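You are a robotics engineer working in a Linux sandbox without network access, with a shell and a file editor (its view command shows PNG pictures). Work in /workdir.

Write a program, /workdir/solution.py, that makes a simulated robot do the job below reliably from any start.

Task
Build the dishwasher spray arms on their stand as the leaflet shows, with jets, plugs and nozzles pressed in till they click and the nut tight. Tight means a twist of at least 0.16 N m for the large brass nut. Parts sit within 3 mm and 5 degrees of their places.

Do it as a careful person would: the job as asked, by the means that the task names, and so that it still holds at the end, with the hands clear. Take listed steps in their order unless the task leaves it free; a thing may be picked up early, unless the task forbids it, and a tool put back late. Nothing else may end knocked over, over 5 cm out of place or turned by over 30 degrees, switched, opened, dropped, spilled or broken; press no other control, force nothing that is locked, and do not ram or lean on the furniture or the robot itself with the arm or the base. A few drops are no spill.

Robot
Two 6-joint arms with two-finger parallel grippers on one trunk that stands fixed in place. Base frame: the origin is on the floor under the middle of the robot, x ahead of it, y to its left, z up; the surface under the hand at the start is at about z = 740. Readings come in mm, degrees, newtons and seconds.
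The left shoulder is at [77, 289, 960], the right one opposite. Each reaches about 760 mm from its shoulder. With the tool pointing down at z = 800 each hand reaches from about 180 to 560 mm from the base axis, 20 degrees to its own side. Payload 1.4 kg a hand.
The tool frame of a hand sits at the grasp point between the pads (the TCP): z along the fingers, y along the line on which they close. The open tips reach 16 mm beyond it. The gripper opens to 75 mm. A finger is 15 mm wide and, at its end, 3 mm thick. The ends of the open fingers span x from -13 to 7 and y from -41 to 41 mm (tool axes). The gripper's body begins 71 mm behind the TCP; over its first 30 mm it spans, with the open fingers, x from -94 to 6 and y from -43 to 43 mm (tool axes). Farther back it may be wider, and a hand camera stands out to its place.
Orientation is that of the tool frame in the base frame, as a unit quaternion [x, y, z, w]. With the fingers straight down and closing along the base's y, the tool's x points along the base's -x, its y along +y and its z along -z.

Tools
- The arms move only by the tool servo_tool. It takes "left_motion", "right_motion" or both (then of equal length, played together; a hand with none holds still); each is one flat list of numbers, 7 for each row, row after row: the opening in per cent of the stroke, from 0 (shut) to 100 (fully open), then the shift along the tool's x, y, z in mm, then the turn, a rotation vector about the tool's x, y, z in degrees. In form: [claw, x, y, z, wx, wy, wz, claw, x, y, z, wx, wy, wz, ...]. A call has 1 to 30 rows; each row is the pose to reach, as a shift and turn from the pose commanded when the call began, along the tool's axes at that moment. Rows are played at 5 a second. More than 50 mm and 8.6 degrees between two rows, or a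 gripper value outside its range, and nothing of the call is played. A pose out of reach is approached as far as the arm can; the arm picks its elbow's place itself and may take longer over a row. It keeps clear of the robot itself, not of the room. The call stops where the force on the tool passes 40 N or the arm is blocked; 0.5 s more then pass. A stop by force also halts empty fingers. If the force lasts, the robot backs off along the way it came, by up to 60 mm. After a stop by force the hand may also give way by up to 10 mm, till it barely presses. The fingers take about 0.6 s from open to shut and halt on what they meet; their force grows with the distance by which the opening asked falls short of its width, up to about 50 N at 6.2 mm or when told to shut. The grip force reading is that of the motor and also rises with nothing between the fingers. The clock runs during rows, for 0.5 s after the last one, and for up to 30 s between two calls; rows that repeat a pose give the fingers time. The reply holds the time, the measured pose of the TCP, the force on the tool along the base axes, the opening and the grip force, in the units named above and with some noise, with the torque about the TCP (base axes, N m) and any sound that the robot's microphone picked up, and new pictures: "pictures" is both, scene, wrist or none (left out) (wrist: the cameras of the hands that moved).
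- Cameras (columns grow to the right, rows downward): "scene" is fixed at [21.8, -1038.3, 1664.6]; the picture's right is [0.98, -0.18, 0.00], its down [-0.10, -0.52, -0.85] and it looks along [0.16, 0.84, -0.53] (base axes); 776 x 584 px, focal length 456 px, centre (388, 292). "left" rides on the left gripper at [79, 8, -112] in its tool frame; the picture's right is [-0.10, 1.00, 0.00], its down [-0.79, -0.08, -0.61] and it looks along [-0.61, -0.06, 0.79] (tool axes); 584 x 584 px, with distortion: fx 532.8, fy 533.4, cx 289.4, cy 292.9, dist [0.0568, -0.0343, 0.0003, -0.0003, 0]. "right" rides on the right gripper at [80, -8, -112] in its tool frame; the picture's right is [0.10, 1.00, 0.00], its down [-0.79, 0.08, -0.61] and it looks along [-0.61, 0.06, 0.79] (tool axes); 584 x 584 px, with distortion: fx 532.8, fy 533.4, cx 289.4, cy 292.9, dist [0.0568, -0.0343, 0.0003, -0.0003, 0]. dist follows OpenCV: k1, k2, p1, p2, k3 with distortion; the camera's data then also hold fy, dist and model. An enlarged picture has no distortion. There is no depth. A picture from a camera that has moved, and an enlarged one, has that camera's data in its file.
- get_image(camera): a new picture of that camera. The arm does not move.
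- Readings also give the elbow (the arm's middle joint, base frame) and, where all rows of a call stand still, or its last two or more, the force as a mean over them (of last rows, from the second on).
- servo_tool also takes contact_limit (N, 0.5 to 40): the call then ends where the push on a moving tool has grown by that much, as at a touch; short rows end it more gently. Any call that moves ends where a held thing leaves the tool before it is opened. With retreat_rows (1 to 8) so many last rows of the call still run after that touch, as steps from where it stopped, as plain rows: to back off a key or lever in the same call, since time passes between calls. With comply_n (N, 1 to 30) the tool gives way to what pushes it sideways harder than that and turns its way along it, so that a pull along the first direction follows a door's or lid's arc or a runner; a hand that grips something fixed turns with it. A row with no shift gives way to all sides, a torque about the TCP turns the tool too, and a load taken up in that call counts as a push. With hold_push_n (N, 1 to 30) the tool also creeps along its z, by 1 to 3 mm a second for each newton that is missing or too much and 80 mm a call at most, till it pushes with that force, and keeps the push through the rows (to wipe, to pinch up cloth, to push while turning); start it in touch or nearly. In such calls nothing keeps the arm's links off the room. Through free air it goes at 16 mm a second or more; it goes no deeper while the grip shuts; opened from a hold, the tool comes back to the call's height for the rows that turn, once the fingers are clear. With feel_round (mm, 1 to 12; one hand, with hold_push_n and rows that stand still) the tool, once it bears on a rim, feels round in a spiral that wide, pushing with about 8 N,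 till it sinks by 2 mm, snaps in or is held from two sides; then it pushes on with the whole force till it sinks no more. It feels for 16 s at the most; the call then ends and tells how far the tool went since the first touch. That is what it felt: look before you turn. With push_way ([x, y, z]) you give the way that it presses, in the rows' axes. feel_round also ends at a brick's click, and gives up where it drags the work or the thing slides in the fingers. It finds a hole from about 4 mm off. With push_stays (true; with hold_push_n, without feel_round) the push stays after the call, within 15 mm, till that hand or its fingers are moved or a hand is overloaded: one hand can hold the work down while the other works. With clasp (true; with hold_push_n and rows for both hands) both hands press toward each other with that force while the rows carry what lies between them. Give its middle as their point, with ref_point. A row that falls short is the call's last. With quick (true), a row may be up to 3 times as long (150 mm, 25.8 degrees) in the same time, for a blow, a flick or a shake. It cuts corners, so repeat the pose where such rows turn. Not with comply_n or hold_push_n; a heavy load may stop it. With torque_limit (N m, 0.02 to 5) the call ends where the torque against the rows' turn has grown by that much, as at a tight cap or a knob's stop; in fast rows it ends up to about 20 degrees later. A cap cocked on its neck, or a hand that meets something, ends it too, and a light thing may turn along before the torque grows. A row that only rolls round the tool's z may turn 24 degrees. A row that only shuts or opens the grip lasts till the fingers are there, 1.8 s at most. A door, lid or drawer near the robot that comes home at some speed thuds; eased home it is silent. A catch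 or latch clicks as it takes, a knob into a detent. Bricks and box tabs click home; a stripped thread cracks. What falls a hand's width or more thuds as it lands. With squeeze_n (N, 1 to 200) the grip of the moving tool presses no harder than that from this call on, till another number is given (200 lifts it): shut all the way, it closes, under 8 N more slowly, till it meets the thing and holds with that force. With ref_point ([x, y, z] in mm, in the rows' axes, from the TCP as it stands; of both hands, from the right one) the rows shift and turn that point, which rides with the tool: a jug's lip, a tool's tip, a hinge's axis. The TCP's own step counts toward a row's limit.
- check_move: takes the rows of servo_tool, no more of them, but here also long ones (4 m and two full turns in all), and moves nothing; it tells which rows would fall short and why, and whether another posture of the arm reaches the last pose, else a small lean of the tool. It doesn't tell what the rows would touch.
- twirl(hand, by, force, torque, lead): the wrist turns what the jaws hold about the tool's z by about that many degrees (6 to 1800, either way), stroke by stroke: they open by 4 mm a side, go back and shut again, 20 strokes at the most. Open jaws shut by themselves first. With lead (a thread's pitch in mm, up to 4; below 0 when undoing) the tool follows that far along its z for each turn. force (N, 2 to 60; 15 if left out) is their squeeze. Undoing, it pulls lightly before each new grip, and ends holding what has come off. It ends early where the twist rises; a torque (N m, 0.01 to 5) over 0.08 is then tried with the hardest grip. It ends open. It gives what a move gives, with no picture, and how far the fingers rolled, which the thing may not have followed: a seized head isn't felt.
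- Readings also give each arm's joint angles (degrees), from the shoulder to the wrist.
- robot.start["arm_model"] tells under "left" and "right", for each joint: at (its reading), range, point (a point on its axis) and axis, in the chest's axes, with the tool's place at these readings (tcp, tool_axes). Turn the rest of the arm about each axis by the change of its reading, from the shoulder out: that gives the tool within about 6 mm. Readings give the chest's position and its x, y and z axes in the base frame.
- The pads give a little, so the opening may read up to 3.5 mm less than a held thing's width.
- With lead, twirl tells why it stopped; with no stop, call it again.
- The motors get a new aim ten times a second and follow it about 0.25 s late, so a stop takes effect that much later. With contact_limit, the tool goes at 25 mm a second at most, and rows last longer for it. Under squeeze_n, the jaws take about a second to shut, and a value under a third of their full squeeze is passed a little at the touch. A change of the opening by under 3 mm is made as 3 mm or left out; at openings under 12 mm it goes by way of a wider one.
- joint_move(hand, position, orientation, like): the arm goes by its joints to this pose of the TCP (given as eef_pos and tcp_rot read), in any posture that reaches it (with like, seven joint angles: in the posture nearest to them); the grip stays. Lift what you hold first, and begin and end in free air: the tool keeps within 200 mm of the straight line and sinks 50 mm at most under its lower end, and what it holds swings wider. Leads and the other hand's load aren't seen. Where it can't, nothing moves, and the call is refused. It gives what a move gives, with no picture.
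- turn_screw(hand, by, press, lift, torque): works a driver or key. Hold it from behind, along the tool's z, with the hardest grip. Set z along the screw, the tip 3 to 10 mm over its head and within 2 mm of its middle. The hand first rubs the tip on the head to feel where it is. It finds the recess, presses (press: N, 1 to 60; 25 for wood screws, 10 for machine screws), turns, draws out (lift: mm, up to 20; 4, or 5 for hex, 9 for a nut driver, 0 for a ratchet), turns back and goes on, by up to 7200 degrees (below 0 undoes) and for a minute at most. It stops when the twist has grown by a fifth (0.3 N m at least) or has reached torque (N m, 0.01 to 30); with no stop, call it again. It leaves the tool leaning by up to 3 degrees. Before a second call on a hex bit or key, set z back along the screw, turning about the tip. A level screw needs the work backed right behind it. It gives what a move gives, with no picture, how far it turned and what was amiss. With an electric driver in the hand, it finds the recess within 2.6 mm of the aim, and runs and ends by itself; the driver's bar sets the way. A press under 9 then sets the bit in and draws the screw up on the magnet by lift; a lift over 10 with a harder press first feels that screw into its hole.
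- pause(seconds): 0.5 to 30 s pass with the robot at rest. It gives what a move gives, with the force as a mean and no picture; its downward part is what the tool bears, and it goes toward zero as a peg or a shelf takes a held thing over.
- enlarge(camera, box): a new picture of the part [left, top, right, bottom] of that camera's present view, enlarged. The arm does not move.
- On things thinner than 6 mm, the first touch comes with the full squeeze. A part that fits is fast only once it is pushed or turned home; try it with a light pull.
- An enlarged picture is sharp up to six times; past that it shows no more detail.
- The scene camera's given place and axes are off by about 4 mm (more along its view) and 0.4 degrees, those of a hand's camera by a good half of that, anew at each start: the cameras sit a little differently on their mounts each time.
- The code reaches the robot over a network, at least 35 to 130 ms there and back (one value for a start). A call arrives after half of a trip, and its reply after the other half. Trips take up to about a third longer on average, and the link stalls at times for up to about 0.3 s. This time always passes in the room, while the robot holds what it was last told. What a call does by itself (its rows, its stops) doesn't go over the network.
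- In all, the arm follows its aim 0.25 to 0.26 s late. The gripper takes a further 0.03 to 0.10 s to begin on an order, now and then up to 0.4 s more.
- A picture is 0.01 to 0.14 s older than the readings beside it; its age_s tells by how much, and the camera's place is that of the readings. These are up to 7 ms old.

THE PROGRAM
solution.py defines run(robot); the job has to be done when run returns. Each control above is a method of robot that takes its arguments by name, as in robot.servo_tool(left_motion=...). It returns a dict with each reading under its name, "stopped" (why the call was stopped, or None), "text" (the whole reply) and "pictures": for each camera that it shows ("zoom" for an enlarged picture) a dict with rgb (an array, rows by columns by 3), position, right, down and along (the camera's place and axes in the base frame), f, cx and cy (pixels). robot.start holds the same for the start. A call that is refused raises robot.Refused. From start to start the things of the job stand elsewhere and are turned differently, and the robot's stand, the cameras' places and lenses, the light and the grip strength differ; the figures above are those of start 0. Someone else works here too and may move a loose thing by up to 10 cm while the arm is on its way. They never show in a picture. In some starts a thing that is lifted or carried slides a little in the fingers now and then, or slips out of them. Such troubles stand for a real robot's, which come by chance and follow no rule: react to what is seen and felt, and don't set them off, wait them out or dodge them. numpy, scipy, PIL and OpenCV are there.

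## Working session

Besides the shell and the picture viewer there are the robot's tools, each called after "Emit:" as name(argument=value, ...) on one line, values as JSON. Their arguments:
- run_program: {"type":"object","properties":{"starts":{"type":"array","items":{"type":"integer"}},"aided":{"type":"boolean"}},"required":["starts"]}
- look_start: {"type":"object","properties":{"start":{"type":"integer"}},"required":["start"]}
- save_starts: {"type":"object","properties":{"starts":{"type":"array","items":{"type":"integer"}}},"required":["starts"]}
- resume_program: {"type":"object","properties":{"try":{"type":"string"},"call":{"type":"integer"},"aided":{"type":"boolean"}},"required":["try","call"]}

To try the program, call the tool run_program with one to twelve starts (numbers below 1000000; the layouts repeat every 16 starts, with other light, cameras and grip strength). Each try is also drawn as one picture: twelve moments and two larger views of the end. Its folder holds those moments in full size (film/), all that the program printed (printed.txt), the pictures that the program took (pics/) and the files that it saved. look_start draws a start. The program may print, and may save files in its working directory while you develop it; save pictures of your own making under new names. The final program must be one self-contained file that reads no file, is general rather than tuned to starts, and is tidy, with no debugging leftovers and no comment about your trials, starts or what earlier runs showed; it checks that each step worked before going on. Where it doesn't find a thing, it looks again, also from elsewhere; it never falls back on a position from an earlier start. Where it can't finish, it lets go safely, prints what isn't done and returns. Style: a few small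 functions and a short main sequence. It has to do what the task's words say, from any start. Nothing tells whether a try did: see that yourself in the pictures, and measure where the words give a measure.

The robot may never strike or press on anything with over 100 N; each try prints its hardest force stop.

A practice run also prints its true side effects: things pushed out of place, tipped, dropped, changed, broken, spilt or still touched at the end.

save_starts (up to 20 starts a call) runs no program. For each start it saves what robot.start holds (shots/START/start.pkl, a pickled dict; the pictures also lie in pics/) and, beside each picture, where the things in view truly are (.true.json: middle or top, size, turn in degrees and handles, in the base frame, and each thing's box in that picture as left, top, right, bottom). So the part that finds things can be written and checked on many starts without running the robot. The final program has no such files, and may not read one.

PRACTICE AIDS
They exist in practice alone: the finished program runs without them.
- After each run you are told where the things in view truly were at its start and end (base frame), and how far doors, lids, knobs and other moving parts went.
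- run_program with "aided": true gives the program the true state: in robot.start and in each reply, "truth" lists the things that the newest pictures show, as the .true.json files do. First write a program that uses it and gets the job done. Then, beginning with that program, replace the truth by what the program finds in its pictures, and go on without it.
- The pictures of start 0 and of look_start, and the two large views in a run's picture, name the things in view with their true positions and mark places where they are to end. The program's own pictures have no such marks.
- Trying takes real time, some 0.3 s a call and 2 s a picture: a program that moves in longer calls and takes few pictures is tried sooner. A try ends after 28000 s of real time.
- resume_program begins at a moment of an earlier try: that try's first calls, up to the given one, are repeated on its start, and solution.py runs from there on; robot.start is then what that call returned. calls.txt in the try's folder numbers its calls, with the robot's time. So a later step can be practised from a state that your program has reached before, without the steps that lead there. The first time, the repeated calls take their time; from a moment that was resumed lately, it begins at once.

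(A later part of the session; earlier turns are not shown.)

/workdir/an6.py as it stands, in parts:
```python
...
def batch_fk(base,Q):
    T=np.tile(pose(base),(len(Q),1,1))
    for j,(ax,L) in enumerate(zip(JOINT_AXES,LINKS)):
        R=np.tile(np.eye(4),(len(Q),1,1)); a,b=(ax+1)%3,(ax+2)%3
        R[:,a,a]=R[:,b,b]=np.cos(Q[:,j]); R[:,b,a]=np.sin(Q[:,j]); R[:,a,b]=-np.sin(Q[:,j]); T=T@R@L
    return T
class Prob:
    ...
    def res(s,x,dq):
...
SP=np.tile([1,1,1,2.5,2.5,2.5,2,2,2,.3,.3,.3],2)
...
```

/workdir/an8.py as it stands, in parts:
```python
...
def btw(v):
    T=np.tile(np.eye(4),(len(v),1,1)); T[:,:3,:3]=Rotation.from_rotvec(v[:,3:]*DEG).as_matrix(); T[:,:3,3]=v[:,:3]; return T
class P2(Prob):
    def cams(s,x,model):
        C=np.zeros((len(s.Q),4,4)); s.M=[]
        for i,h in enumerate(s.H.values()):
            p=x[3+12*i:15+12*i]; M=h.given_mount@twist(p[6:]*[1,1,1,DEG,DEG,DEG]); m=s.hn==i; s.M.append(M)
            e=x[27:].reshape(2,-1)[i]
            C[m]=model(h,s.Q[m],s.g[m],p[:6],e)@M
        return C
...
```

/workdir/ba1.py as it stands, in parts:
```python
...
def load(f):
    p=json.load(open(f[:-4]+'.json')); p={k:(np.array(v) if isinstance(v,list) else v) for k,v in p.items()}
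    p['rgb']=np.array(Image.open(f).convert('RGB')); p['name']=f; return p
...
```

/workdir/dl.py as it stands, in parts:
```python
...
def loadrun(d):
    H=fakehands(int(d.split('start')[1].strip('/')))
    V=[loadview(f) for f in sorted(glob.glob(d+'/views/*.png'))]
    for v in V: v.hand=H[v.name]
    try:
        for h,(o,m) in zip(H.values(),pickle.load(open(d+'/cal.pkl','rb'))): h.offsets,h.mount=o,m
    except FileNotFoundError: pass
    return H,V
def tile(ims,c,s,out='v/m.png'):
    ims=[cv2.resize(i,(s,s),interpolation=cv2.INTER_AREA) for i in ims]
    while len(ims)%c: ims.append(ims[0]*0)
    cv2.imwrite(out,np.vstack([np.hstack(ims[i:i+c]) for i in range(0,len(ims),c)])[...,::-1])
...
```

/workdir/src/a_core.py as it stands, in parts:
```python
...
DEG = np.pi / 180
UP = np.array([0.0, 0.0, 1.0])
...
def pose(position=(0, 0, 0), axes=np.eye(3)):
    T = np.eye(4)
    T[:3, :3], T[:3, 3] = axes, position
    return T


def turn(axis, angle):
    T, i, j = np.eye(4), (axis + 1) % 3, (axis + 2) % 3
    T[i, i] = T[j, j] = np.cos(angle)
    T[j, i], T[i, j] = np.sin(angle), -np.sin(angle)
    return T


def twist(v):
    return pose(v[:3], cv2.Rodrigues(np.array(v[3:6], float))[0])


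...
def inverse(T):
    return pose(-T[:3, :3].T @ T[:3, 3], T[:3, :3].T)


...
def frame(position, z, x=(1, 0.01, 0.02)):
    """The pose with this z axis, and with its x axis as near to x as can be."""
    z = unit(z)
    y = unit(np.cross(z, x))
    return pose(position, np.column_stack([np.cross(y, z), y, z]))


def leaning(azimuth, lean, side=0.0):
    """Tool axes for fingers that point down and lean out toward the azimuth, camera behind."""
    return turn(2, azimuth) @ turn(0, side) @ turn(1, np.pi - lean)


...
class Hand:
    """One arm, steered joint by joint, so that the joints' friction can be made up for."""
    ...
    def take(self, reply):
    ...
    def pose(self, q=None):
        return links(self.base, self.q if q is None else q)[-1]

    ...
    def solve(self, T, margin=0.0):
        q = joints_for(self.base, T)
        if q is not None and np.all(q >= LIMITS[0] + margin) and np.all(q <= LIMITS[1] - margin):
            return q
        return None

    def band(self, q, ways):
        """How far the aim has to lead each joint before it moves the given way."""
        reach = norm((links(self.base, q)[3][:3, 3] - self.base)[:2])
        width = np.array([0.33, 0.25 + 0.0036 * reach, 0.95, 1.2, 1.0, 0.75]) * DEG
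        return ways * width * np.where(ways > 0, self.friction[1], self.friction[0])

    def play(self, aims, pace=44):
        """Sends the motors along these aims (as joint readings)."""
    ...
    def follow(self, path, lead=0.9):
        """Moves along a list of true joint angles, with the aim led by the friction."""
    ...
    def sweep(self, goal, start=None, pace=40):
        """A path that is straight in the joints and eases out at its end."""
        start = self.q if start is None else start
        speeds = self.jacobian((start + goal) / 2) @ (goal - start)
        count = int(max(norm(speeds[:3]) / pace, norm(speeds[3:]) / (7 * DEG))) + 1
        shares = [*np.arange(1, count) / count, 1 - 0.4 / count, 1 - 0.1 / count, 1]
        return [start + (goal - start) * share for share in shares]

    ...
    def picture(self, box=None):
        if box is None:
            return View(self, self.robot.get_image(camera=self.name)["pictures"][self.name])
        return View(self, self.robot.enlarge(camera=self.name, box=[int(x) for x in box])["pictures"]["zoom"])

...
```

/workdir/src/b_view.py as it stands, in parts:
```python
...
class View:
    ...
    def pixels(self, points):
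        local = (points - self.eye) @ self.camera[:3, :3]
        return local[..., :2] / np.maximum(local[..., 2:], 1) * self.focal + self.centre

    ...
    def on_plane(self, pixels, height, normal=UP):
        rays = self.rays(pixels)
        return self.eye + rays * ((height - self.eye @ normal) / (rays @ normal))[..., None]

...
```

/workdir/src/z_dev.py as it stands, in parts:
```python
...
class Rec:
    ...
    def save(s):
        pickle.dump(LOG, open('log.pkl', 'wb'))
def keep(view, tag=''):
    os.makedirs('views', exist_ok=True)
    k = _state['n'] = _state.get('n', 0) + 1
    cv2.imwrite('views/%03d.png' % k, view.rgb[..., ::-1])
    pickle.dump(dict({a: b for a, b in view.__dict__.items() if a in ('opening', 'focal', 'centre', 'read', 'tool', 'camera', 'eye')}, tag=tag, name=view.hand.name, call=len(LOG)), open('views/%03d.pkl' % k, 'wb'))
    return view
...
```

```bash
cd /workdir; cat > an9.py <<'E'
exec(open('an8.py').read().rsplit("if __name__",1)[0])
P=P2(sys.argv[1])
def f(x):
    a,b,t=P.res(x,m0); return np.r_[a*P.w,b,x[3:27]/SP,x[27:]*5]
x=gn(f,np.zeros(39),9,1.5)
C0=P.cams(x,m0); M=P.M
ks=sorted(set(P.a)|set(P.b))
cur={}
P.cams=lambda x,m:cur['C']
def g(y):
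    C=C0.copy(); C[ks]=C0[ks]@btw(y[3:].reshape(-1,6)); cur['C']=C; xx=x.copy(); xx[:3]+=y[:3]
    return np.r_[P.res(xx,None)[0]*P.w*3,y*.1]
y=gn(g,np.zeros(3+6*len(ks)),5,1); print('free',np.median(abs(g(y)[:-len(y)]))/P.w/3)
C=cur['C']; hs=list(P.H.values())
for i in range(2):
    h=hs[i]; kk=[k for k in ks if P.hn[k]==i]; Tr=batch_fk(h.base,P.Q[kk])
    def err(z):
        G=pose((700,50,850))@twist(z[:6]*[1,1,1,DEG,DEG,DEG])@pose((-700,-50,-850))
        Tt=G@C[kk]@inverse(h.given_mount@twist(z[6:12]*[1,1,1,0,0,0]))
        E=np.linalg.inv(Tr)@Tt
        return np.c_[Tt[:,:3,3]-Tr[:,:3,3],E[:,:3,3],Rotation.from_matrix(E[:,:3,:3]).as_rotvec()/DEG,Rotation.from_matrix(Tt[:,:3,:3]@Tr[:,:3,:3].transpose(0,2,1)).as_rotvec()/DEG]
    z=gn(lambda z:np.r_[err(z)[:,:3].ravel(),z[:3]*.1,z[3:6]*2,z[6:]*5],np.zeros(12)); print(z)
    np.set_printoptions(precision=1)
    for k,e in zip(kk,err(z)): print('%2d'%k,(P.Q[k]/DEG).round().astype(int),'dp',e[:3],'tool',e[3:6],'rot tool',e[6:9],'base',e[9:])
E
OMP_NUM_THREADS=2 python an9.py runs/008_start4
```

```text
free 0.19782975262708646
[-3.21  0.84  9.12  0.44 -0.4  -0.16  0.07 -1.76 -0.02  0.    0.    0.  ]
 0 [ -37    5   47  -29   22 -106] dp [ 3.9  2.  -7.2] tool [-3.3  5.1  5.8] rot tool [-1.7 -1.9  1.6] base [2.5 1.3 1. ]
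 1 [  8  16   1  35 -47 -72] dp [ 1.6 -3.7 -0.2] tool [ 1.7 -1.3  3.4] rot tool [-2.2 -0.6 -1.9] base [0.6 2.8 0.6]
 2 [-36  23 -32  73  21 -43] dp [-2.7  6.1  4.8] tool [-1.6  6.2 -5.1] rot tool [-2.8  0.3  1.1] base [2.8 0.9 0.5]
 3 [ -8  25  -5  29 -18 -42] dp [-1.5 -1.4  0.5] tool [ 1.8 -1.  -0.7] rot tool [-2.8  1.  -0.6] base [1.6 2.4 0.8]
 4 [  1   7  16  27 -21  16] dp [-2.6 -1.6 -0.4] tool [ 1.6 -2.5 -0.8] rot tool [-0.5  2.8 -0.9] base [1.  2.7 0.8]
 5 [-55  10  33   9  71  54] dp [ 2.4 -0.3  7.7] tool [0.7 8.  0.1] rot tool [-1.3  1.6  2.5] base [ 3.1 -0.4  0.6]
 6 [-34  -3  28  18  39  58] dp [-1.1 -0.7  3. ] tool [-0.5  1.9 -2.6] rot tool [0.5 1.9 2.2] base [2.6 1.2 0.5]
 7 [-26  34  -5  14  16 -34] dp [-1.9  0.4 -0.1] tool [ 1.1  0.6 -1.4] rot tool [-2.5  1.1  1.4] base [2.5 1.7 0.6]
11 [ -5  19  24  -5 -21  16] dp [ 0.  -1.7 -3.1] tool [ 2.1 -1.5  2.5] rot tool [-0.5  3.  -0.7] base [1.3 2.7 0.9]
15 [-26  36   1  -1  18 -11] dp [ 0.5  2.9 -0.3] tool [0.1 2.9 0.4] rot tool [-1.8  2.1  1.1] base [2.1 2.  1. ]
19 [  1  29  -2  23 -36  -9] dp [ 0.5  0.7 -0.1] tool [-0.5  0.7 -0.1] rot tool [-1.9  2.  -1.6] base [1.2 2.8 1. ]
23 [ -2  55 -38  32 -38  -9] dp [ 0.4 -3.7  0.2] tool [-0.1 -2.8  2.5] rot tool [-1.8  2.2 -1.4] base [1.4 2.7 0.6]
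27 [ -3  27  24 -20 -28  12] dp [ 2.7 -2.5 -2.2] tool [ 0.3 -0.5  4.2] rot tool [-0.6  2.6 -1.3] base [0.8 2.7 1. ]
31 [-13  16  14  11  -4  28] dp [-0.8  2.1  0.6] tool [ 1.1  1.4 -1.5] rot tool [ 0.   3.  -0.2] base [1.5 2.4 1. ]
35 [-11  35  16 -26 -14  35] dp [ 2.8  0.9 -3.1] tool [2.7 0.9 3.2] rot tool [ 0.5  3.  -0.8] base [1.  2.7 1.2]
39 [-31  40 -25  36  29  20] dp [-0.8  2.8  3.7] tool [ 0.7  3.8 -2.7] rot tool [-0.8  2.6  1.7] base [2.7 1.5 0.7]
[ 0.2 10.  -5.1  1.6  0.5  0.2  0.1  1.1 -0.   0.   0.   0. ]
41 [ 61   1  50 -26 -59 -81] dp [-2.3 -0.3 -0.8] tool [-0.   1.3 -2. ] rot tool [ 1. -2.  3.] base [ 3.4 -0.5  1.5]
42 [ 37 -17  41   6 -23 -70] dp [-3.1  2.4  0.5] tool [-2.8  1.1 -2.5] rot tool [ 1.2 -2.7  2. ] base [ 3.1 -0.9  1.3]
43 [ -1   4  19  30  34 -31] dp [ 0.3 -1.   0.2] tool [ 0.1 -0.9 -0.6] rot tool [-1.  -2.8  0.3] base [ 2.6 -1.5  0.3]
44 [ 12  33 -19  39  35  20] dp [ 0.7 -3.8  0.8] tool [-1.3 -2.5 -2.9] rot tool [-2.5 -1.1  0.3] base [ 2.6 -0.9  0.1]
45 [ 40  25 -33  66 -11  22] dp [-0.4  2.5 -0.5] tool [0.1 2.5 0.7] rot tool [-2.6 -1.   1.6] base [ 3.2 -0.1  0.1]
46 [ -3  31 -23  59  61  46] dp [-1.2 -5.8  0.2] tool [-1.2 -2.3 -5.4] rot tool [-2.4  1.  -0.6] base [ 2.4 -1.1  0.3]
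47 [ 32  17  33 -27   9  92] dp [-6.3 -2.3  3.7] tool [ 2.5  0.6 -7.2] rot tool [-1.7  2.   1. ] base [ 2.5 -0.3  1.2]
48 [ 36  46 -46  50  -9  68] dp [-0.9  0.8  1.8] tool [ 0.4  1.2 -1.7] rot tool [-2.5  1.3  1.8] base [ 3.3 -0.2  0.2]
52 [  8  50 -33  34  40 -12] dp [ 0.5 -3.3 -0.2] tool [ 0.7 -2.6 -2.1] rot tool [-1.6 -2.2  0.4] base [ 2.6 -0.8  0.1]
56 [ 31  39 -33  43  -9 -25] dp [ 1.3  0.9 -0.6] tool [-0.9  0.   1.5] rot tool [-0.8 -2.6  1.8] base [ 3.1 -0.8  0.1]
60 [ 21  48 -28  22  18  19] dp [-0.8 -1.4  1. ] tool [-0.1 -0.5 -1.9] rot tool [-2.4 -1.1  0.9] base [ 2.8 -0.5  0.5]
64 [ 38  43 -39  48 -18  17] dp [ 0.5  1.4 -0.5] tool [-0.4  1.3  0.8] rot tool [-2.3 -1.2  1.9] base [ 3.2 -0.5  0.1]
68 [ 29  42 -37  43  -7 -47] dp [ 1.4  0.3 -1.2] tool [-0.  -0.3  1.8] rot tool [ 0.1 -2.7  1.7] base [ 3.1 -0.7  0.2]
72 [ 34  42 -35  43 -16 -27] dp [ 0.6  1.6 -1.3] tool [-0.9  1.2  1.6] rot tool [-1.  -2.5  1.8] base [ 3.2 -0.5  0.4]
76 [ 23  37 -29  41  12  39] dp [ 0.  -2.2  1.1] tool [-1.1 -1.3 -1.8] rot tool [-2.7 -0.4  1. ] base [ 2.8 -0.6  0.2]
80 [ 24  37 -27  39   4 -25] dp [ 1.   0.7 -1.5] tool [-0.   0.1  1.9] rot tool [-1.2 -2.5  1.5] base [ 3.1 -0.4  0.3]
```

```bash
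cd /workdir; cat > an10.py <<'E'
exec(open('an8.py').read().rsplit("if __name__",1)[0])
def cart(T,v):
    T=T.copy(); T[:,:3,:3]=Rotation.from_rotvec(v[:,3:]*DEG).as_matrix()@T[:,:3,:3]; T[:,:3,3]+=v[:,:3]*3; return T
def c0(h,Q,g,o,e): return cart(batch_fk(h.base,Q),np.tile(e*3,(len(Q),1)))
def c0o(h,Q,g,o,e): return cart(batch_fk(h.base,Q+o*DEG),np.tile(e*3,(len(Q),1)))
def c0og(h,Q,g,o,e): return cart(batch_fk(h.base,Q+(o+e[6:]*g*.3)*DEG),np.tile(e[:6]*3,(len(Q),1)))
def c1(h,Q,g,o,e):
    T=batch_fk(h.base,Q+o*DEG); F=np.c_[np.ones(len(Q))*3,(T[:,:3,3]-(450,150*h.side,950))/200]; return cart(T,F@e.reshape(-1,6))
def c2(h,Q,g,o,e):
    T=batch_fk(h.base,Q); F=np.c_[np.ones(len(Q))*3,Q-[0,.4,0,.6,0,0]]; return cart(T,F@e.reshape(-1,6))
def crot(h,Q,g,o,e):
    T=batch_fk(h.base,Q+o*DEG); T[:,:3,3]=batch_fk(h.base,Q+e*DEG)[:,:3,3]; return T
if __name__=='__main__':
  P=P2(sys.argv[1])
  for model,n in ((c0,6),(c0o,6),(c0og,12),(crot,6),(c1,24),(c2,42)):
    def f(x):
        a,b,t=P.res(x,model); return np.r_[a*P.w,b,x[3:27]/SP,x[27:]*.5]
    x=gn(f,np.zeros(27+2*n),9,1.5); a,b,t=P.res(x,model)
    print(model.__name__,'med %.2f %.2f'%(np.median(abs(a)),np.median(abs(b))),t); print(x[3:27].reshape(2,12)); print(x[27:].reshape(2,-1,6).transpose(1,0,2).reshape(-1,12))
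E
OMP_NUM_THREADS=1 python an10.py runs/008_start4 > a.txt & OMP_NUM_THREADS=1 python an10.py runs/008_start11 > b.txt; wait; cat a.txt; grep med b.txt
```

```text
c0 med 3.25 5.22 [  6.48  49.94  20.03  51.68 -13.83   2.39 -21.03   2.4 ]
[[  0.    -0.     0.     0.    -0.    -0.    -4.68 -15.15   6.32  -1.04   1.1   -0.16]
 [  0.    -0.    -0.    -0.    -0.    -0.     5.63   0.29  -4.6   -0.77  -0.78  -0.41]]
[[-0.32 -0.34  0.57  1.    0.51 -0.14  0.28 -1.63  0.72  1.19 -0.17  0.35]]
c0o med 1.59 1.37 [ 5.24 14.45  2.93 14.67 -1.81 -7.35 -3.   -6.92]
[[-0.03  0.68 -0.07  3.02  1.59 -0.09  0.04 -3.57 -1.18 -0.39  0.14  0.09]
 [-1.19  0.56  0.92 -2.62  2.31  0.91  0.39  5.22 -0.99  0.34 -0.39 -0.22]]
[[ 1.71 -0.51  0.27  0.05 -0.02 -0.05 -0.51 -0.12  0.58 -0.   -0.27  0.25]]
c0og med 1.48 1.05 [ 3.79 22.07  4.26 22.4   0.34  0.28  0.02 -0.24]
[[-0.4  -0.55  0.02  2.6   1.47 -0.33  0.2  -5.55  0.27 -0.3   0.09  0.06]
 [-1.07 -1.61  2.03 -2.69  2.31  1.19 -1.03  3.08 -0.56  0.28 -0.14 -0.02]]
[[ 1.91 -0.24  0.56  0.09  0.09  0.   -0.13 -0.18  0.41 -0.06 -0.09  0.26]
 [-0.    0.21  0.36  2.04  4.79 -3.47 -0.    0.33 -0.15  1.59  3.76 -1.59]]
crot med 2.10 4.82 [-3.96 20.89 -1.64 20.72 10.21 -5.58 -4.1  -6.44]
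[[-0.47  0.27  0.27  2.2   2.27  0.21  1.68 -5.42  1.26 -0.37  0.22  0.13]
 [-0.01 -0.26 -0.26 -2.08  2.46  0.56  0.29  5.66 -7.91  0.2  -0.88 -0.29]]
[[ 0.3   0.72 -1.5   3.44  0.37 -2.36 -0.64 -0.46  0.54 -0.22  0.95  6.27]]
c1 med 1.29 1.24 [ 8.85 14.32 -0.37 14.5   0.   -9.69 -3.86 -9.52]
[[-0.29  2.18 -0.65  2.92  0.9  -0.34 -0.57 -3.71 -4.84 -0.6   0.32  0.25]
 [-0.42  0.23  0.7  -2.11  2.16  0.95  0.06  6.11 -2.32  0.34 -0.31 -0.19]]
[[ 1.48 -0.15  0.37  0.18 -0.6   0.01 -0.56 -0.6  -0.02 -0.03 -0.45 -0.06]
 [ 0.01 -1.54  2.18  0.35  0.31 -0.15 -0.32 -0.66 -1.42  0.21 -0.62  0.03]
 [-0.04 -1.75  0.61  1.06  0.98 -0.39  0.46  0.01  0.45  0.    0.26 -0.44]
 [-2.4  -0.81 -3.28 -0.54 -1.09  0.16  0.07 -2.34 -2.35  1.14 -0.06  1.28]]
c2 med 1.04 1.23 [-10.22  52.55   7.66  45.45  -7.68  -5.54 -10.27 -17.15]
[[  0.     0.    -0.     0.    -0.     0.     2.8  -13.42   8.95  -0.48  -0.42   1.33]
 [ -0.     0.     0.    -0.     0.     0.     4.32   6.16  -2.24   0.14  -1.53   1.99]]
[[-0.67  0.37  0.65  0.17  1.08  0.38 -0.35  0.26 -0.28 -0.14 -1.09  0.49]
 [ 0.48 -0.04  4.63 -3.48  4.84 -1.53 -1.16  0.04 -0.07  2.7   1.69 -0.31]
 [ 3.72 -2.64  4.8   1.48 -3.14 -0.37  0.43  0.04 -1.14 -0.01  0.15 -4.2 ]
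 [ 4.58 -3.39  3.95  1.27 -2.97 -0.51  0.23  0.22 -1.51  0.52  0.4  -3.22]
 [ 2.82 -3.17  3.26  1.4  -2.87  0.02  1.74 -0.75 -0.82  1.46  1.71 -1.27]
 [-0.33 -0.99  2.02 -0.99  0.52 -0.72 -0.74 -1.29  0.77  1.73 -1.06  0.24]
 [-0.69 -0.07 -1.12 -0.01 -0.47 -0.34  0.08  0.05 -0.01 -0.08  0.37  0.18]]
c0 med 3.41 4.82 [  2.58  16.99  -1.22  29.66  11.22 -18.03 -19.47  -3.64]
c0o med 1.30 1.64 [ 5.99 -0.43 -5.23  0.41  5.41  1.61 -6.47  0.91]
c0og med 1.11 1.29 [ 1.56  7.46 -3.23  8.37  7.51  7.02 -4.5   4.97]
crot med 1.84 8.43 [14.45  9.27  7.08  9.92 15.79  3.66 -6.75  4.61]
c1 med 0.92 1.02 [ 6.39 -3.22 -7.05 -2.15  6.2   3.57 -5.57  2.61]
c2 med 0.76 1.48 [ 1.25  4.    7.84 16.3  10.63 -6.75 -4.48 -2.52]
```

```bash
cd /workdir; cat > src/x3.py <<'E'
def looking(hand, eye, target, roll):
    camera = frame(eye, np.subtract(target, eye), np.cross(UP, np.subtract(target, eye))) @ turn(2, roll) @ turn(0, -0.17)
    return hand.solve(camera @ inverse(hand.mount), 2 * DEG)
def run(robot):
    rb = Rec(robot, 900)
    try:
        hands = [Hand(rb, n) for n in ('left', 'right')]
        park = {h: h.solve(pose((250, 440 * h.side, 1000)) @ leaning(0.5 * h.side, 0)) for h in hands}
        hands[1].follow(hands[1].sweep(park[hands[1]]))
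        stand = np.array([t for t in robot.start['truth'] if 'stand' in t['name']][0]['centre'])
        h = hands[0]
        tg = stand + (225, 100, 50)
        q = looking(h, tg + (-260, 70, 130), tg, 0)
        h.follow(h.sweep(q))
        for k in range(5):
            keep(h.picture(), 'rest')
            if k > 1: h.take(rb.pause(seconds=1))
        h.play([h.read.copy()] * 2)
        for j in range(6):
            for s in (1, 1, -1, -1, 1, -1):
                aim = h.read.copy(); way = np.eye(6)[j] * s
                h.play([aim + h.band(h.q, way) + way * 1.2 * DEG] * 3)
                keep(h.picture(), (j, s))
    finally:
        rb.save()
E
cat src/a_core.py src/b_view.py src/z_dev.py src/x3.py > solution.py; python -c "import solution"
```

```text
(no output)
```

Emit:
run_program(starts=[4,5], aided=true)

```text
start 4: the program crashed; ended at 3 s after 1 calls; force stops 0; side effects: none; picture: runs/009_start4/film.png
truly, at the start (base frame, mm): spray arm stand middle [526.0, -27.0, 812.0], turned 171.0 degrees; white bearing ring middle [397.0, -292.0, 753.0], turned 12.0 degrees; steel wash arm middle [386.0, -49.0, 765.0], turned -94.0 degrees; orange spacer middle [320.0, -266.0, 755.0], turned -1.0 degrees; green rinse arm middle [322.0, -67.0, 762.0], turned -98.0 degrees; white bearing ring middle [511.0, -441.0, 752.0], turned -8.0 degrees; blue wash jet middle [382.0, 301.0, 756.0], turned -147.0 degrees; blue wash jet middle [555.0, 323.0, 756.0], turned -145.0 degrees; blue wash jet middle [423.0, 306.0, 756.0], turned -141.0 degrees; blue wash jet middle [633.0, 282.0, 748.0], turned 45.0 degrees; blue wash jet middle [540.0, 147.0, 756.0], turned -115.0 degrees; red end plug middle [356.0, 144.0, 750.0], turned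 84.0 degrees; red end plug middle [393.0, 172.0, 758.0], turned 176.0 degrees; yellow rinse nozzle middle [475.0, -397.0, 755.0], turned 121.0 degrees; yellow rinse nozzle middle [438.0, -352.0, 755.0], turned 73.0 degrees; yellow rinse nozzle middle [351.0, -381.0, 747.0], turned -48.0 degrees
truly, at the end (base frame, mm): spray arm stand middle [526.0, -27.0, 812.0], turned 171.0 degrees; white bearing ring middle [397.0, -292.0, 753.0], turned 12.0 degrees; steel wash arm middle [386.0, -49.0, 765.0], turned -94.0 degrees; orange spacer middle [320.0, -266.0, 755.0], turned -1.0 degrees; green rinse arm middle [322.0, -67.0, 762.0], turned -98.0 degrees; white bearing ring middle [511.0, -441.0, 752.0], turned -8.0 degrees; blue wash jet middle [382.0, 301.0, 756.0], turned -147.0 degrees; blue wash jet middle [555.0, 323.0, 756.0], turned -145.0 degrees; blue wash jet middle [423.0, 306.0, 756.0], turned -141.0 degrees; blue wash jet middle [633.0, 282.0, 748.0], turned 45.0 degrees; blue wash jet middle [540.0, 147.0, 756.0], turned -115.0 degrees; red end plug middle [356.0, 144.0, 750.0], turned 84.0 degrees; red end plug middle [393.0, 172.0, 758.0], turned 176.0 degrees; yellow rinse nozzle middle [475.0, -397.0, 755.0], turned 121.0 degrees; yellow rinse nozzle middle [438.0, -352.0, 755.0], turned 73.0 degrees; yellow rinse nozzle middle [351.0, -381.0, 747.0], turned -48.0 degrees
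Traceback (most recent call last):
  File "solution.py", line 507, in run
    h.follow(h.sweep(q))
             ~~~~~~~^^^
  File "solution.py", line 225, in sweep
    speeds = self.jacobian((start + goal) / 2) @ (goal - start)
                            ~~~~~~^~~~~~
TypeError: unsupported operand type(s) for +: 'float' and 'NoneType'

start 5: the program ran to its end; ended at 64 s after 83 calls; force stops 0; side effects: none; picture: runs/009_start5/film.png
truly, at the start (base frame, mm): spray arm stand middle [490.0, 1.0, 812.0], turned -71.0 degrees; white bearing ring middle [340.0, -219.0, 753.0], turned 126.0 degrees; steel wash arm middle [338.0, -12.0, 765.0], turned -88.0 degrees; orange spacer middle [502.0, -427.0, 755.0], turned -15.0 degrees; green rinse arm middle [275.0, -14.0, 762.0], turned -88.0 degrees; white bearing ring middle [524.0, -331.0, 753.0], turned 110.0 degrees; blue wash jet middle [295.0, 339.0, 748.0], turned 81.0 degrees; blue wash jet middle [497.0, 365.0, 756.0], turned -54.0 degrees; blue wash jet middle [453.0, 241.0, 756.0], turned 169.0 degrees; blue wash jet middle [347.0, 232.0, 756.0], turned -92.0 degrees; blue wash jet middle [345.0, 416.0, 748.0], turned 85.0 degrees; blue wash jet middle [379.0, 371.0, 756.0], turned 38.0 degrees; red end plug middle [513.0, 285.0, 758.0], turned -147.0 degrees; red end plug middle [426.0, 428.0, 750.0], turned 131.0 degrees; yellow rinse nozzle middle [362.0, -293.0, 755.0], turned 51.0 degrees; yellow rinse nozzle middle [281.0, -283.0, 747.0], turned 86.0 degrees
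truly, at the end (base frame, mm): spray arm stand middle [490.0, 1.0, 812.0], turned -71.0 degrees; white bearing ring middle [340.0, -219.0, 753.0], turned 126.0 degrees; steel wash arm middle [338.0, -12.0, 765.0], turned -88.0 degrees; orange spacer middle [502.0, -427.0, 755.0], turned -15.0 degrees; green rinse arm middle [275.0, -14.0, 762.0], turned -88.0 degrees; white bearing ring middle [524.0, -331.0, 753.0], turned 110.0 degrees; blue wash jet middle [295.0, 339.0, 748.0], turned 81.0 degrees; blue wash jet middle [497.0, 365.0, 756.0], turned -54.0 degrees; blue wash jet middle [453.0, 241.0, 756.0], turned 169.0 degrees; blue wash jet middle [347.0, 232.0, 756.0], turned -92.0 degrees; blue wash jet middle [345.0, 416.0, 748.0], turned 85.0 degrees; blue wash jet middle [379.0, 371.0, 756.0], turned 38.0 degrees; red end plug middle [513.0, 285.0, 758.0], turned -147.0 degrees; red end plug middle [426.0, 428.0, 750.0], turned 131.0 degrees; yellow rinse nozzle middle [362.0, -293.0, 755.0], turned 51.0 degrees; yellow rinse nozzle middle [281.0, -283.0, 747.0], turned 86.0 degrees
```

```bash
cd /workdir; cat > an11.py <<'E'
exec(open('dl.py').read())
d=sys.argv[1]; H,V=loadrun(d); h=H['left']; L=pickle.load(open(d+'/log.pkl','rb'))
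g0=cv2.cvtColor(V[0].rgb,cv2.COLOR_RGB2GRAY)
st=np.array([490,1,812.]); n=np.array([.86,0,-.51]); d0=n@(st+(225,100,50))
p0=cv2.goodFeaturesToTrack(g0,400,.02,8,mask=cv2.erode(V[0].free,np.ones((41,41))))[:,0]
X=V[0].on_plane(p0,d0,n); ok=(abs(X[:,1]-90)<170)&(X[:,2]>760)&(X[:,2]<980); X=X[ok]; p0=p0[ok]; print(len(X))
sift=cv2.SIFT_create(2000); k0,f0=sift.detectAndCompute(V[0].rgb,cv2.erode(V[0].free,np.ones((15,15))))
P=[]
for v in V:
    k,f=sift.detectAndCompute(v.rgb,cv2.erode(v.free,np.ones((15,15))))
    m=[a for a,b in cv2.BFMatcher().knnMatch(f0,f,2) if a.distance<.7*b.distance]
    Hm,_=cv2.findHomography(np.float32([k0[x.queryIdx].pt for x in m]),np.float32([k[x.trainIdx].pt for x in m]),cv2.RANSAC,1)
    P.append(cv2.perspectiveTransform(p0[None],Hm)[0])
np.set_printoptions(precision=2)
for i,v in enumerate(V):
    o=[l for l in L[:v.call] if 'time_s' in l[2] and 'left_eef_pos' in l[2]][-1][2]; h.take(o)
    qj=h.read
    if i:
        def prj(q):
            v.camera=h.pose(q)@h.given_mount; v.eye=v.camera[:3,3]; return v.pixels(X)
        flow=P[i]-P[i-1]
        e1=flow-(prj(v.read)-prj(V[i-1].read)); e2=flow-(prj(qj)-prj(last))
        print(v.tag,'flow',flow.mean(0),'err cam',e1.mean(0),'err joints',e2.mean(0),'dq cam',(v.read-V[i-1].read)/DEG,'dq j',(qj-last)/DEG)
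    last=qj
E
python an11.py runs/009_start5
```

```text
262
rest flow [-0.13 -0.21] err cam [-0.03  0.01] err joints [-0.13 -0.21] dq cam [-0.    0.02 -0.03  0.    0.01  0.01] dq j [0. 0. 0. 0. 0. 0.]
rest flow [-0.06 -0.07] err cam [-0.05 -0.01] err joints [-0.06 -0.07] dq cam [-0.   -0.    0.01 -0.01  0.    0.  ] dq j [0. 0. 0. 0. 0. 0.]
rest flow [-0.52 -0.71] err cam [-0.03 -0.12] err joints [0.59 0.79] dq cam [ 0.02  0.01 -0.02 -0.03  0.01  0.  ] dq j [ 0.01  0.02 -0.05 -0.06  0.07 -0.01]
rest flow [-0.49 -0.69] err cam [0.25 0.04] err joints [-0.17  0.34] dq cam [ 0.04  0.07 -0.14  0.05 -0.01  0.02] dq j [ 0.01  0.05 -0.07 -0.05  0.   -0.  ]
(0, 1) flow [-30.    -1.38] err cam [-3.1   0.09] err joints [-3.2   0.28] dq cam [ 1.24 -0.16  0.19 -0.1  -0.07 -0.04] dq j [ 1.24 -0.07  0.06 -0.05 -0.09  0.  ]
(0, 1) flow [-33.2   -0.84] err cam [-2.6   0.11] err joints [-3.27  0.11] dq cam [ 1.35  0.09 -0.1   0.02  0.02 -0.01] dq j [ 1.33  0.02 -0.05  0.04  0.01  0.  ]
(0, -1) flow [18.61  0.49] err cam [-5.89 -0.18] err joints [-5.15 -0.34] dq cam [-1.07 -0.03  0.02 -0.01 -0.03  0.04] dq j [-1.05 -0.    0.04 -0.06 -0.02 -0.  ]
(0, -1) flow [24.99  0.49] err cam [ 1.43 -0.4 ] err joints [1.68 0.21] dq cam [-1.03 -0.09  0.14 -0.06 -0.04 -0.  ] dq j [-1.04 -0.05  0.07 -0.06 -0.01 -0.  ]
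(0, 1) flow [-22.91  -0.31] err cam [5.85 0.51] err joints [6.26 0.03] dq cam [ 1.26  0.01 -0.02  0.01  0.05 -0.02] dq j [ 1.29  0.04 -0.06  0.07  0.03  0.01]
(0, -1) flow [19.6   0.38] err cam [-5.5 -0.4] err joints [-6.56 -0.4 ] dq cam [-1.11 -0.02  0.04 -0.02 -0.03  0.03] dq j [-1.16 -0.07  0.09 -0.02 -0.02 -0.01]
(1, 1) flow [ 0.69 41.8 ] err cam [2.08 2.54] err joints [2.91 1.98] dq cam [ 0.03  1.91 -0.16  0.15  0.06 -0.01] dq j [ 0.04  1.93 -0.12  0.11  0.11  0.  ]
(1, 1) flow [ 0.58 42.14] err cam [2.58 2.95] err joints [2.48 3.57] dq cam [ 0.07  1.94 -0.22  0.15  0.03  0.03] dq j [ 0.08  1.92 -0.21  0.13 -0.01 -0.  ]
(1, -1) flow [ -0.35 -23.28] err cam [-0.21  0.92] err joints [-0.05  0.87] dq cam [ 0.02 -1.24  0.28 -0.24 -0.03 -0.05] dq j [ 0.02 -1.29  0.32 -0.24  0.    0.  ]
(1, -1) flow [ -0.34 -23.06] err cam [-0.27 -1.45] err joints [-0.55 -1.94] dq cam [ 0.01 -1.06  0.1  -0.08  0.    0.02] dq j [ 0.04 -0.98 -0.01 -0.02 -0.09  0.  ]
(1, 1) flow [ 0.41 30.14] err cam [ 1.8  -0.66] err joints [ 1.89 -0.86] dq cam [ 0.05  1.47 -0.13  0.18  0.01  0.  ] dq j [ 0.02  1.51 -0.19  0.21  0.08 -0.01]
(1, -1) flow [ -0.4  -26.48] err cam [-1.53  0.9 ] err joints [-2.36  1.35] dq cam [-0.04 -1.34  0.14 -0.14 -0.01 -0.01] dq j [-0.04 -1.43  0.27 -0.22 -0.08  0.  ]
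(2, 1) flow [-0.11 34.15] err cam [-0.89  0.1 ] err joints [-0.47  0.19] dq cam [-0.03  0.02  1.75  0.02 -0.02  0.01] dq j [-0.02  0.05  1.73  0.01 -0.01 -0.  ]
(2, 1) flow [-0.01 28.8 ] err cam [0.16 0.6 ] err joints [0.36 1.41] dq cam [-0.01 -0.04  1.59 -0.05  0.03  0.  ] dq j [-0.03 -0.04  1.5   0.02  0.09 -0.  ]
(2, -1) flow [-0.03 -0.52] err cam [-0.78  1.5 ] err joints [-1.15  1.43] dq cam [-0.03  0.04 -0.18  0.03 -0.01 -0.02] dq j [-0.    0.03 -0.12 -0.03 -0.1  -0.  ]
(2, -1) flow [ 0.06 -3.92] err cam [ 0.12 -0.04] err joints [-0.16 -1.58] dq cam [ 0.01  0.04 -0.28  0.04 -0.   -0.  ] dq j [-0.02  0.08 -0.25  0.06  0.02  0.01]
(2, 1) flow [ 0.07 26.8 ] err cam [-0.06 -0.31] err joints [0.8  0.66] dq cam [-0.03 -0.16  1.72 -0.11  0.04  0.03] dq j [-0.02 -0.13  1.61 -0.08  0.09 -0.  ]
(2, -1) flow [-0.02 -0.43] err cam [0.56 1.21] err joints [0.31 1.31] dq cam [ 0.04  0.06 -0.14 -0.02 -0.03 -0.03] dq j [ 0.07  0.04 -0.15  0.03 -0.11 -0.  ]
(3, 1) flow [-0.19 11.86] err cam [ 0.81 -1.84] err joints [ 1.67 -1.38] dq cam [ 0.04  0.02 -0.06  1.37  0.01  0.05] dq j [ 0.03 -0.03  0.    1.32  0.11  0.  ]
(3, 1) flow [-0.13 11.87] err cam [0.55 0.06] err joints [-1.   -0.61] dq cam [ 0.02 -0.02  0.05  1.09  0.02  0.03] dq j [-0.03  0.04 -0.02  1.16 -0.01  0.1 ]
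(3, -1) flow [ 0.13 -6.74] err cam [-0.65  1.13] err joints [0.48 1.04] dq cam [-0.05  0.08 -0.19 -0.59  0.01 -0.06] dq j [ 0.01  0.02 -0.03 -0.74  0.   -0.1 ]
(3, -1) flow [ 0.06 -7.45] err cam [0.45 0.27] err joints [0.67 0.21] dq cam [ 0.02 -0.04  0.07 -0.77 -0.01 -0.03] dq j [ 0.03 -0.02 -0.04 -0.63  0.01  0.  ]
(3, 1) flow [-0.1  12.24] err cam [ 0.28 -1.16] err joints [-0.69 -1.19] dq cam [ 0.01 -0.05  0.06  1.27  0.03  0.05] dq j [-0.02 -0.04  0.09  1.21 -0.01  0.1 ]
(3, -1) flow [ 0.01 -9.56] err cam [1.13 0.29] err joints [1.45 0.7 ] dq cam [ 0.08  0.01  0.06 -1.07 -0.06  0.02] dq j [ 0.06  0.01  0.01 -1.   -0.01 -0.1 ]
(4, 1) flow [-12.3  -0. ] err cam [-0.43  0.19] err joints [ 0.45 -0.23] dq cam [-0.08 -0.01 -0.04  0.04  1.42 -0.02] dq j [-0.03 -0.02  0.01  0.01  1.42  0.01]
(4, 1) flow [-13.57   0.24] err cam [ 0.41 -0.08] err joints [-0.4  -0.23] dq cam [ 0.02  0.03 -0.02 -0.05  1.43  0.03] dq j [-0.01  0.02 -0.01 -0.02  1.4  -0.  ]
(4, -1) flow [ 6.62 -0.14] err cam [-3.29 -0.11] err joints [-3.53  0.35] dq cam [-0.03 -0.03  0.01  0.08 -0.96  0.  ] dq j [-0.03 -0.03  0.01  0.03 -1.01 -0.  ]
(4, -1) flow [13.12 -0.53] err cam [ 0.84 -0.28] err joints [ 1.89 -0.16] dq cam [ 0.02  0.01 -0.03  0.04 -1.34 -0.02] dq j [ 0.06  0.02 -0.01 -0.02 -1.31 -0.  ]
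(4, 1) flow [-10.96   0.36] err cam [3.33 0.48] err joints [2.73 0.41] dq cam [ 0.05  0.01 -0.03 -0.02  1.39  0.03] dq j [ 0.02 -0.01 -0.01 -0.01  1.41  0.1 ]
(4, -1) flow [ 7.42 -0.23] err cam [-2.34 -0.14] err joints [-2.45 -0.64] dq cam [ 0.01  0.04 -0.05  0.02 -1.04  0.  ] dq j [ 0.02  0.05 -0.08  0.1  -1.09  0.  ]
(5, 1) flow [2.6  0.85] err cam [ 1.92 -0.07] err joints [1.48 0.  ] dq cam [ 0.07 -0.01  0.02 -0.01  0.11  1.39] dq j [ 0.02 -0.04  0.09 -0.09  0.17  1.29]
(5, 1) flow [2.14 0.79] err cam [-0.95  0.4 ] err joints [-0.16  0.66] dq cam [-0.05 -0.   -0.01 -0.    0.06  1.09] dq j [ 0.    0.04 -0.11  0.07  0.03  1.11]
(5, -1) flow [-2.11 -0.88] err cam [0.28 0.33] err joints [-0.86  0.53] dq cam [-0.03 -0.02 -0.01  0.    0.01 -1.16] dq j [-0.06 -0.02  0.06 -0.14 -0.02 -1.11]
(5, -1) flow [-2.27 -0.88] err cam [-0.6  -0.41] err joints [ 0.05 -0.42] dq cam [-0.04  0.07 -0.08  0.02 -0.02 -1.12] dq j [-0.02  0.02 -0.04  0.05 -0.01 -1.2 ]
(5, 1) flow [1.72 0.47] err cam [-1.71 -0.17] err joints [-1.48 -0.13] dq cam [-0.05 -0.04  0.05 -0.01 -0.    0.99] dq j [-0.05  0.02 -0.05  0.04  0.02  1.  ]
(5, -1) flow [-2.01 -0.99] err cam [2.08 0.11] err joints [ 1.15 -0.06] dq cam [ 0.07 -0.01 -0.02  0.01 -0.02 -1.2 ] dq j [ 0.03 -0.03  0.04 -0.04 -0.02 -1.1 ]
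```

```bash
cd /workdir; cat > an12.py <<'E'
exec(open('an8.py').read().rsplit("if __name__",1)[0])
class P3(Prob):
    def __init__(s,d):
        super().__init__(d); s.way=np.tanh(np.diff(s.Q,axis=0,prepend=s.Q[:1])/(.5*DEG))
    def cams(s,x,_):
        C=np.zeros((len(s.Q),4,4)); s.M=[]
        for i,h in enumerate(s.H.values()):
            p=x[3+12*i:15+12*i]; M=h.given_mount@twist(p[6:]*[1,1,1,DEG,DEG,DEG]); m=s.hn==i; s.M.append(M)
            e=x[33:].reshape(-1,6); g=s.g[m]; w=s.way[m]
            dq=p[:6]+e[0]*g*s.use[0]+e[1]*w*s.use[1]+e[2]*np.tanh(g/[1,1,1,.1,.05,.03])*s.use[2]
            T=batch_fk(h.base+x[27+3*i:30+3*i]*5*s.use[3],s.Q[m]+dq*DEG)
            C[m]=T@M
        return C
if __name__=='__main__':
 for d in sys.argv[1:]:
  P=P3(d)
  for use in ((0,1,0,1),(1,1,0,1),(1,1,1,1),(1,1,1,0)):
    P.use=use
    def f(x):
        a,b,t=P.res(x,0); return np.r_[a*P.w,b,x[3:27]/SP,x[27:]*.5]
    x=gn(f,np.zeros(33+18),9,1.); a,b,t=P.res(x,0)
    print(d[-7:],use,'med %.2f %.2f'%(np.median(abs(a)),np.median(abs(b))))
    if use==(1,1,1,1): print(np.c_[x[3:27].reshape(2,12),x[27:33].reshape(2,3)*5]); print(x[33:].reshape(-1,6).ravel(),t.round())
E
OMP_NUM_THREADS=1 python an12.py runs/008_start{4,5} > a.txt & OMP_NUM_THREADS=1 python an12.py runs/008_start{11,12} > b.txt; wait; cat a.txt b.txt
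```

```text
_start4 (0, 1, 0, 1) med 0.58 1.05
_start4 (1, 1, 0, 1) med 0.53 0.86
_start4 (1, 1, 1, 1) med 0.52 0.66
[[-0.47 -0.12 -0.18  2.87  1.66 -0.29  0.8  -0.71 -0.72 -0.01  0.01 -0.05 15.59 -0.92  2.07]
 [-0.57  0.05  0.2  -2.6   1.88  0.64 -0.28  1.    1.13  0.04 -0.23 -0.09 -6.57 -2.52  9.34]]
[ 0.    0.04  0.01  0.28  0.5  -0.28 -0.2  -0.1  -0.04 -0.05 -0.12 -0.08 -0.    0.33  0.09  0.14  0.06 -0.02] [ 4.  7.  2.  8. -3.  5. -0.  5.]
_start4 (1, 1, 1, 0) med 1.23 6.10
_start5 (0, 1, 0, 1) med 0.54 0.99
_start5 (1, 1, 0, 1) med 0.42 0.81
_start5 (1, 1, 1, 1) med 0.38 0.68
[[-0.78 -0.29  0.4  -3.86  2.65 -1.07 -0.08 -2.95 -2.12 -0.15 -0.49 -0.15 -6.76 -2.27  9.17]
 [ 0.21 -0.26 -0.21 -1.6  -1.09  1.31  0.41  0.67 -8.18 -0.08  0.08  0.05  0.78  0.37  5.99]]
[ 0.    0.06  0.02  0.29  0.69  1.15 -0.18 -0.07 -0.04 -0.04 -0.1  -0.06  0.    0.17  0.79  0.14  0.06 -0.04] [-0.  3. -2.  3.  2.  2. -1.  2.]
_start5 (1, 1, 1, 0) med 0.56 2.01
start11 (0, 1, 0, 1) med 0.72 1.16
start11 (1, 1, 0, 1) med 0.61 0.85
start11 (1, 1, 1, 1) med 0.58 0.66
[[ 0.21 -0.58  0.5   2.21 -0.18 -2.78  0.56 -1.28  2.02 -0.25 -0.07 -0.13 15.97  0.33  4.02]
 [ 0.05  0.32 -0.51 -2.53 -0.29 -2.57  1.37 -2.51 -1.99  0.28  0.07 -0.03 -7.14  0.59 10.34]]
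[ 0.    0.06  0.02  0.44  0.64  0.23 -0.18 -0.1  -0.03 -0.03 -0.13 -0.08  0.    0.57 -0.01  0.17  0.04  0.02] [-1.  4. -2.  5. -2. 12.  0. 11.]
start11 (1, 1, 1, 0) med 1.10 5.98
start12 (0, 1, 0, 1) med 0.49 1.01
start12 (1, 1, 0, 1) med 0.44 0.90
start12 (1, 1, 1, 1) med 0.41 0.58
[[-0.43  0.45 -0.1  -0.94  1.47 -1.86 -0.55  0.42  3.81 -0.03 -0.09 -0.05 -0.25 -0.29  6.36]
 [-0.06 -0.21  0.16  5.07 -0.02  2.56 -0.88  0.14 -5.82 -0.04  0.09  0.18 22.85 -2.61 -3.08]]
[ 0.    0.05 -0.05  0.33  0.55  0.22 -0.19 -0.09 -0.02 -0.03 -0.11 -0.06 -0.   -0.02  0.24  0.17  0.07  0.  ] [-0.  7. -1.  7.  4.  4.  5.  4.]
start12 (1, 1, 1, 0) med 1.08 1.21
```

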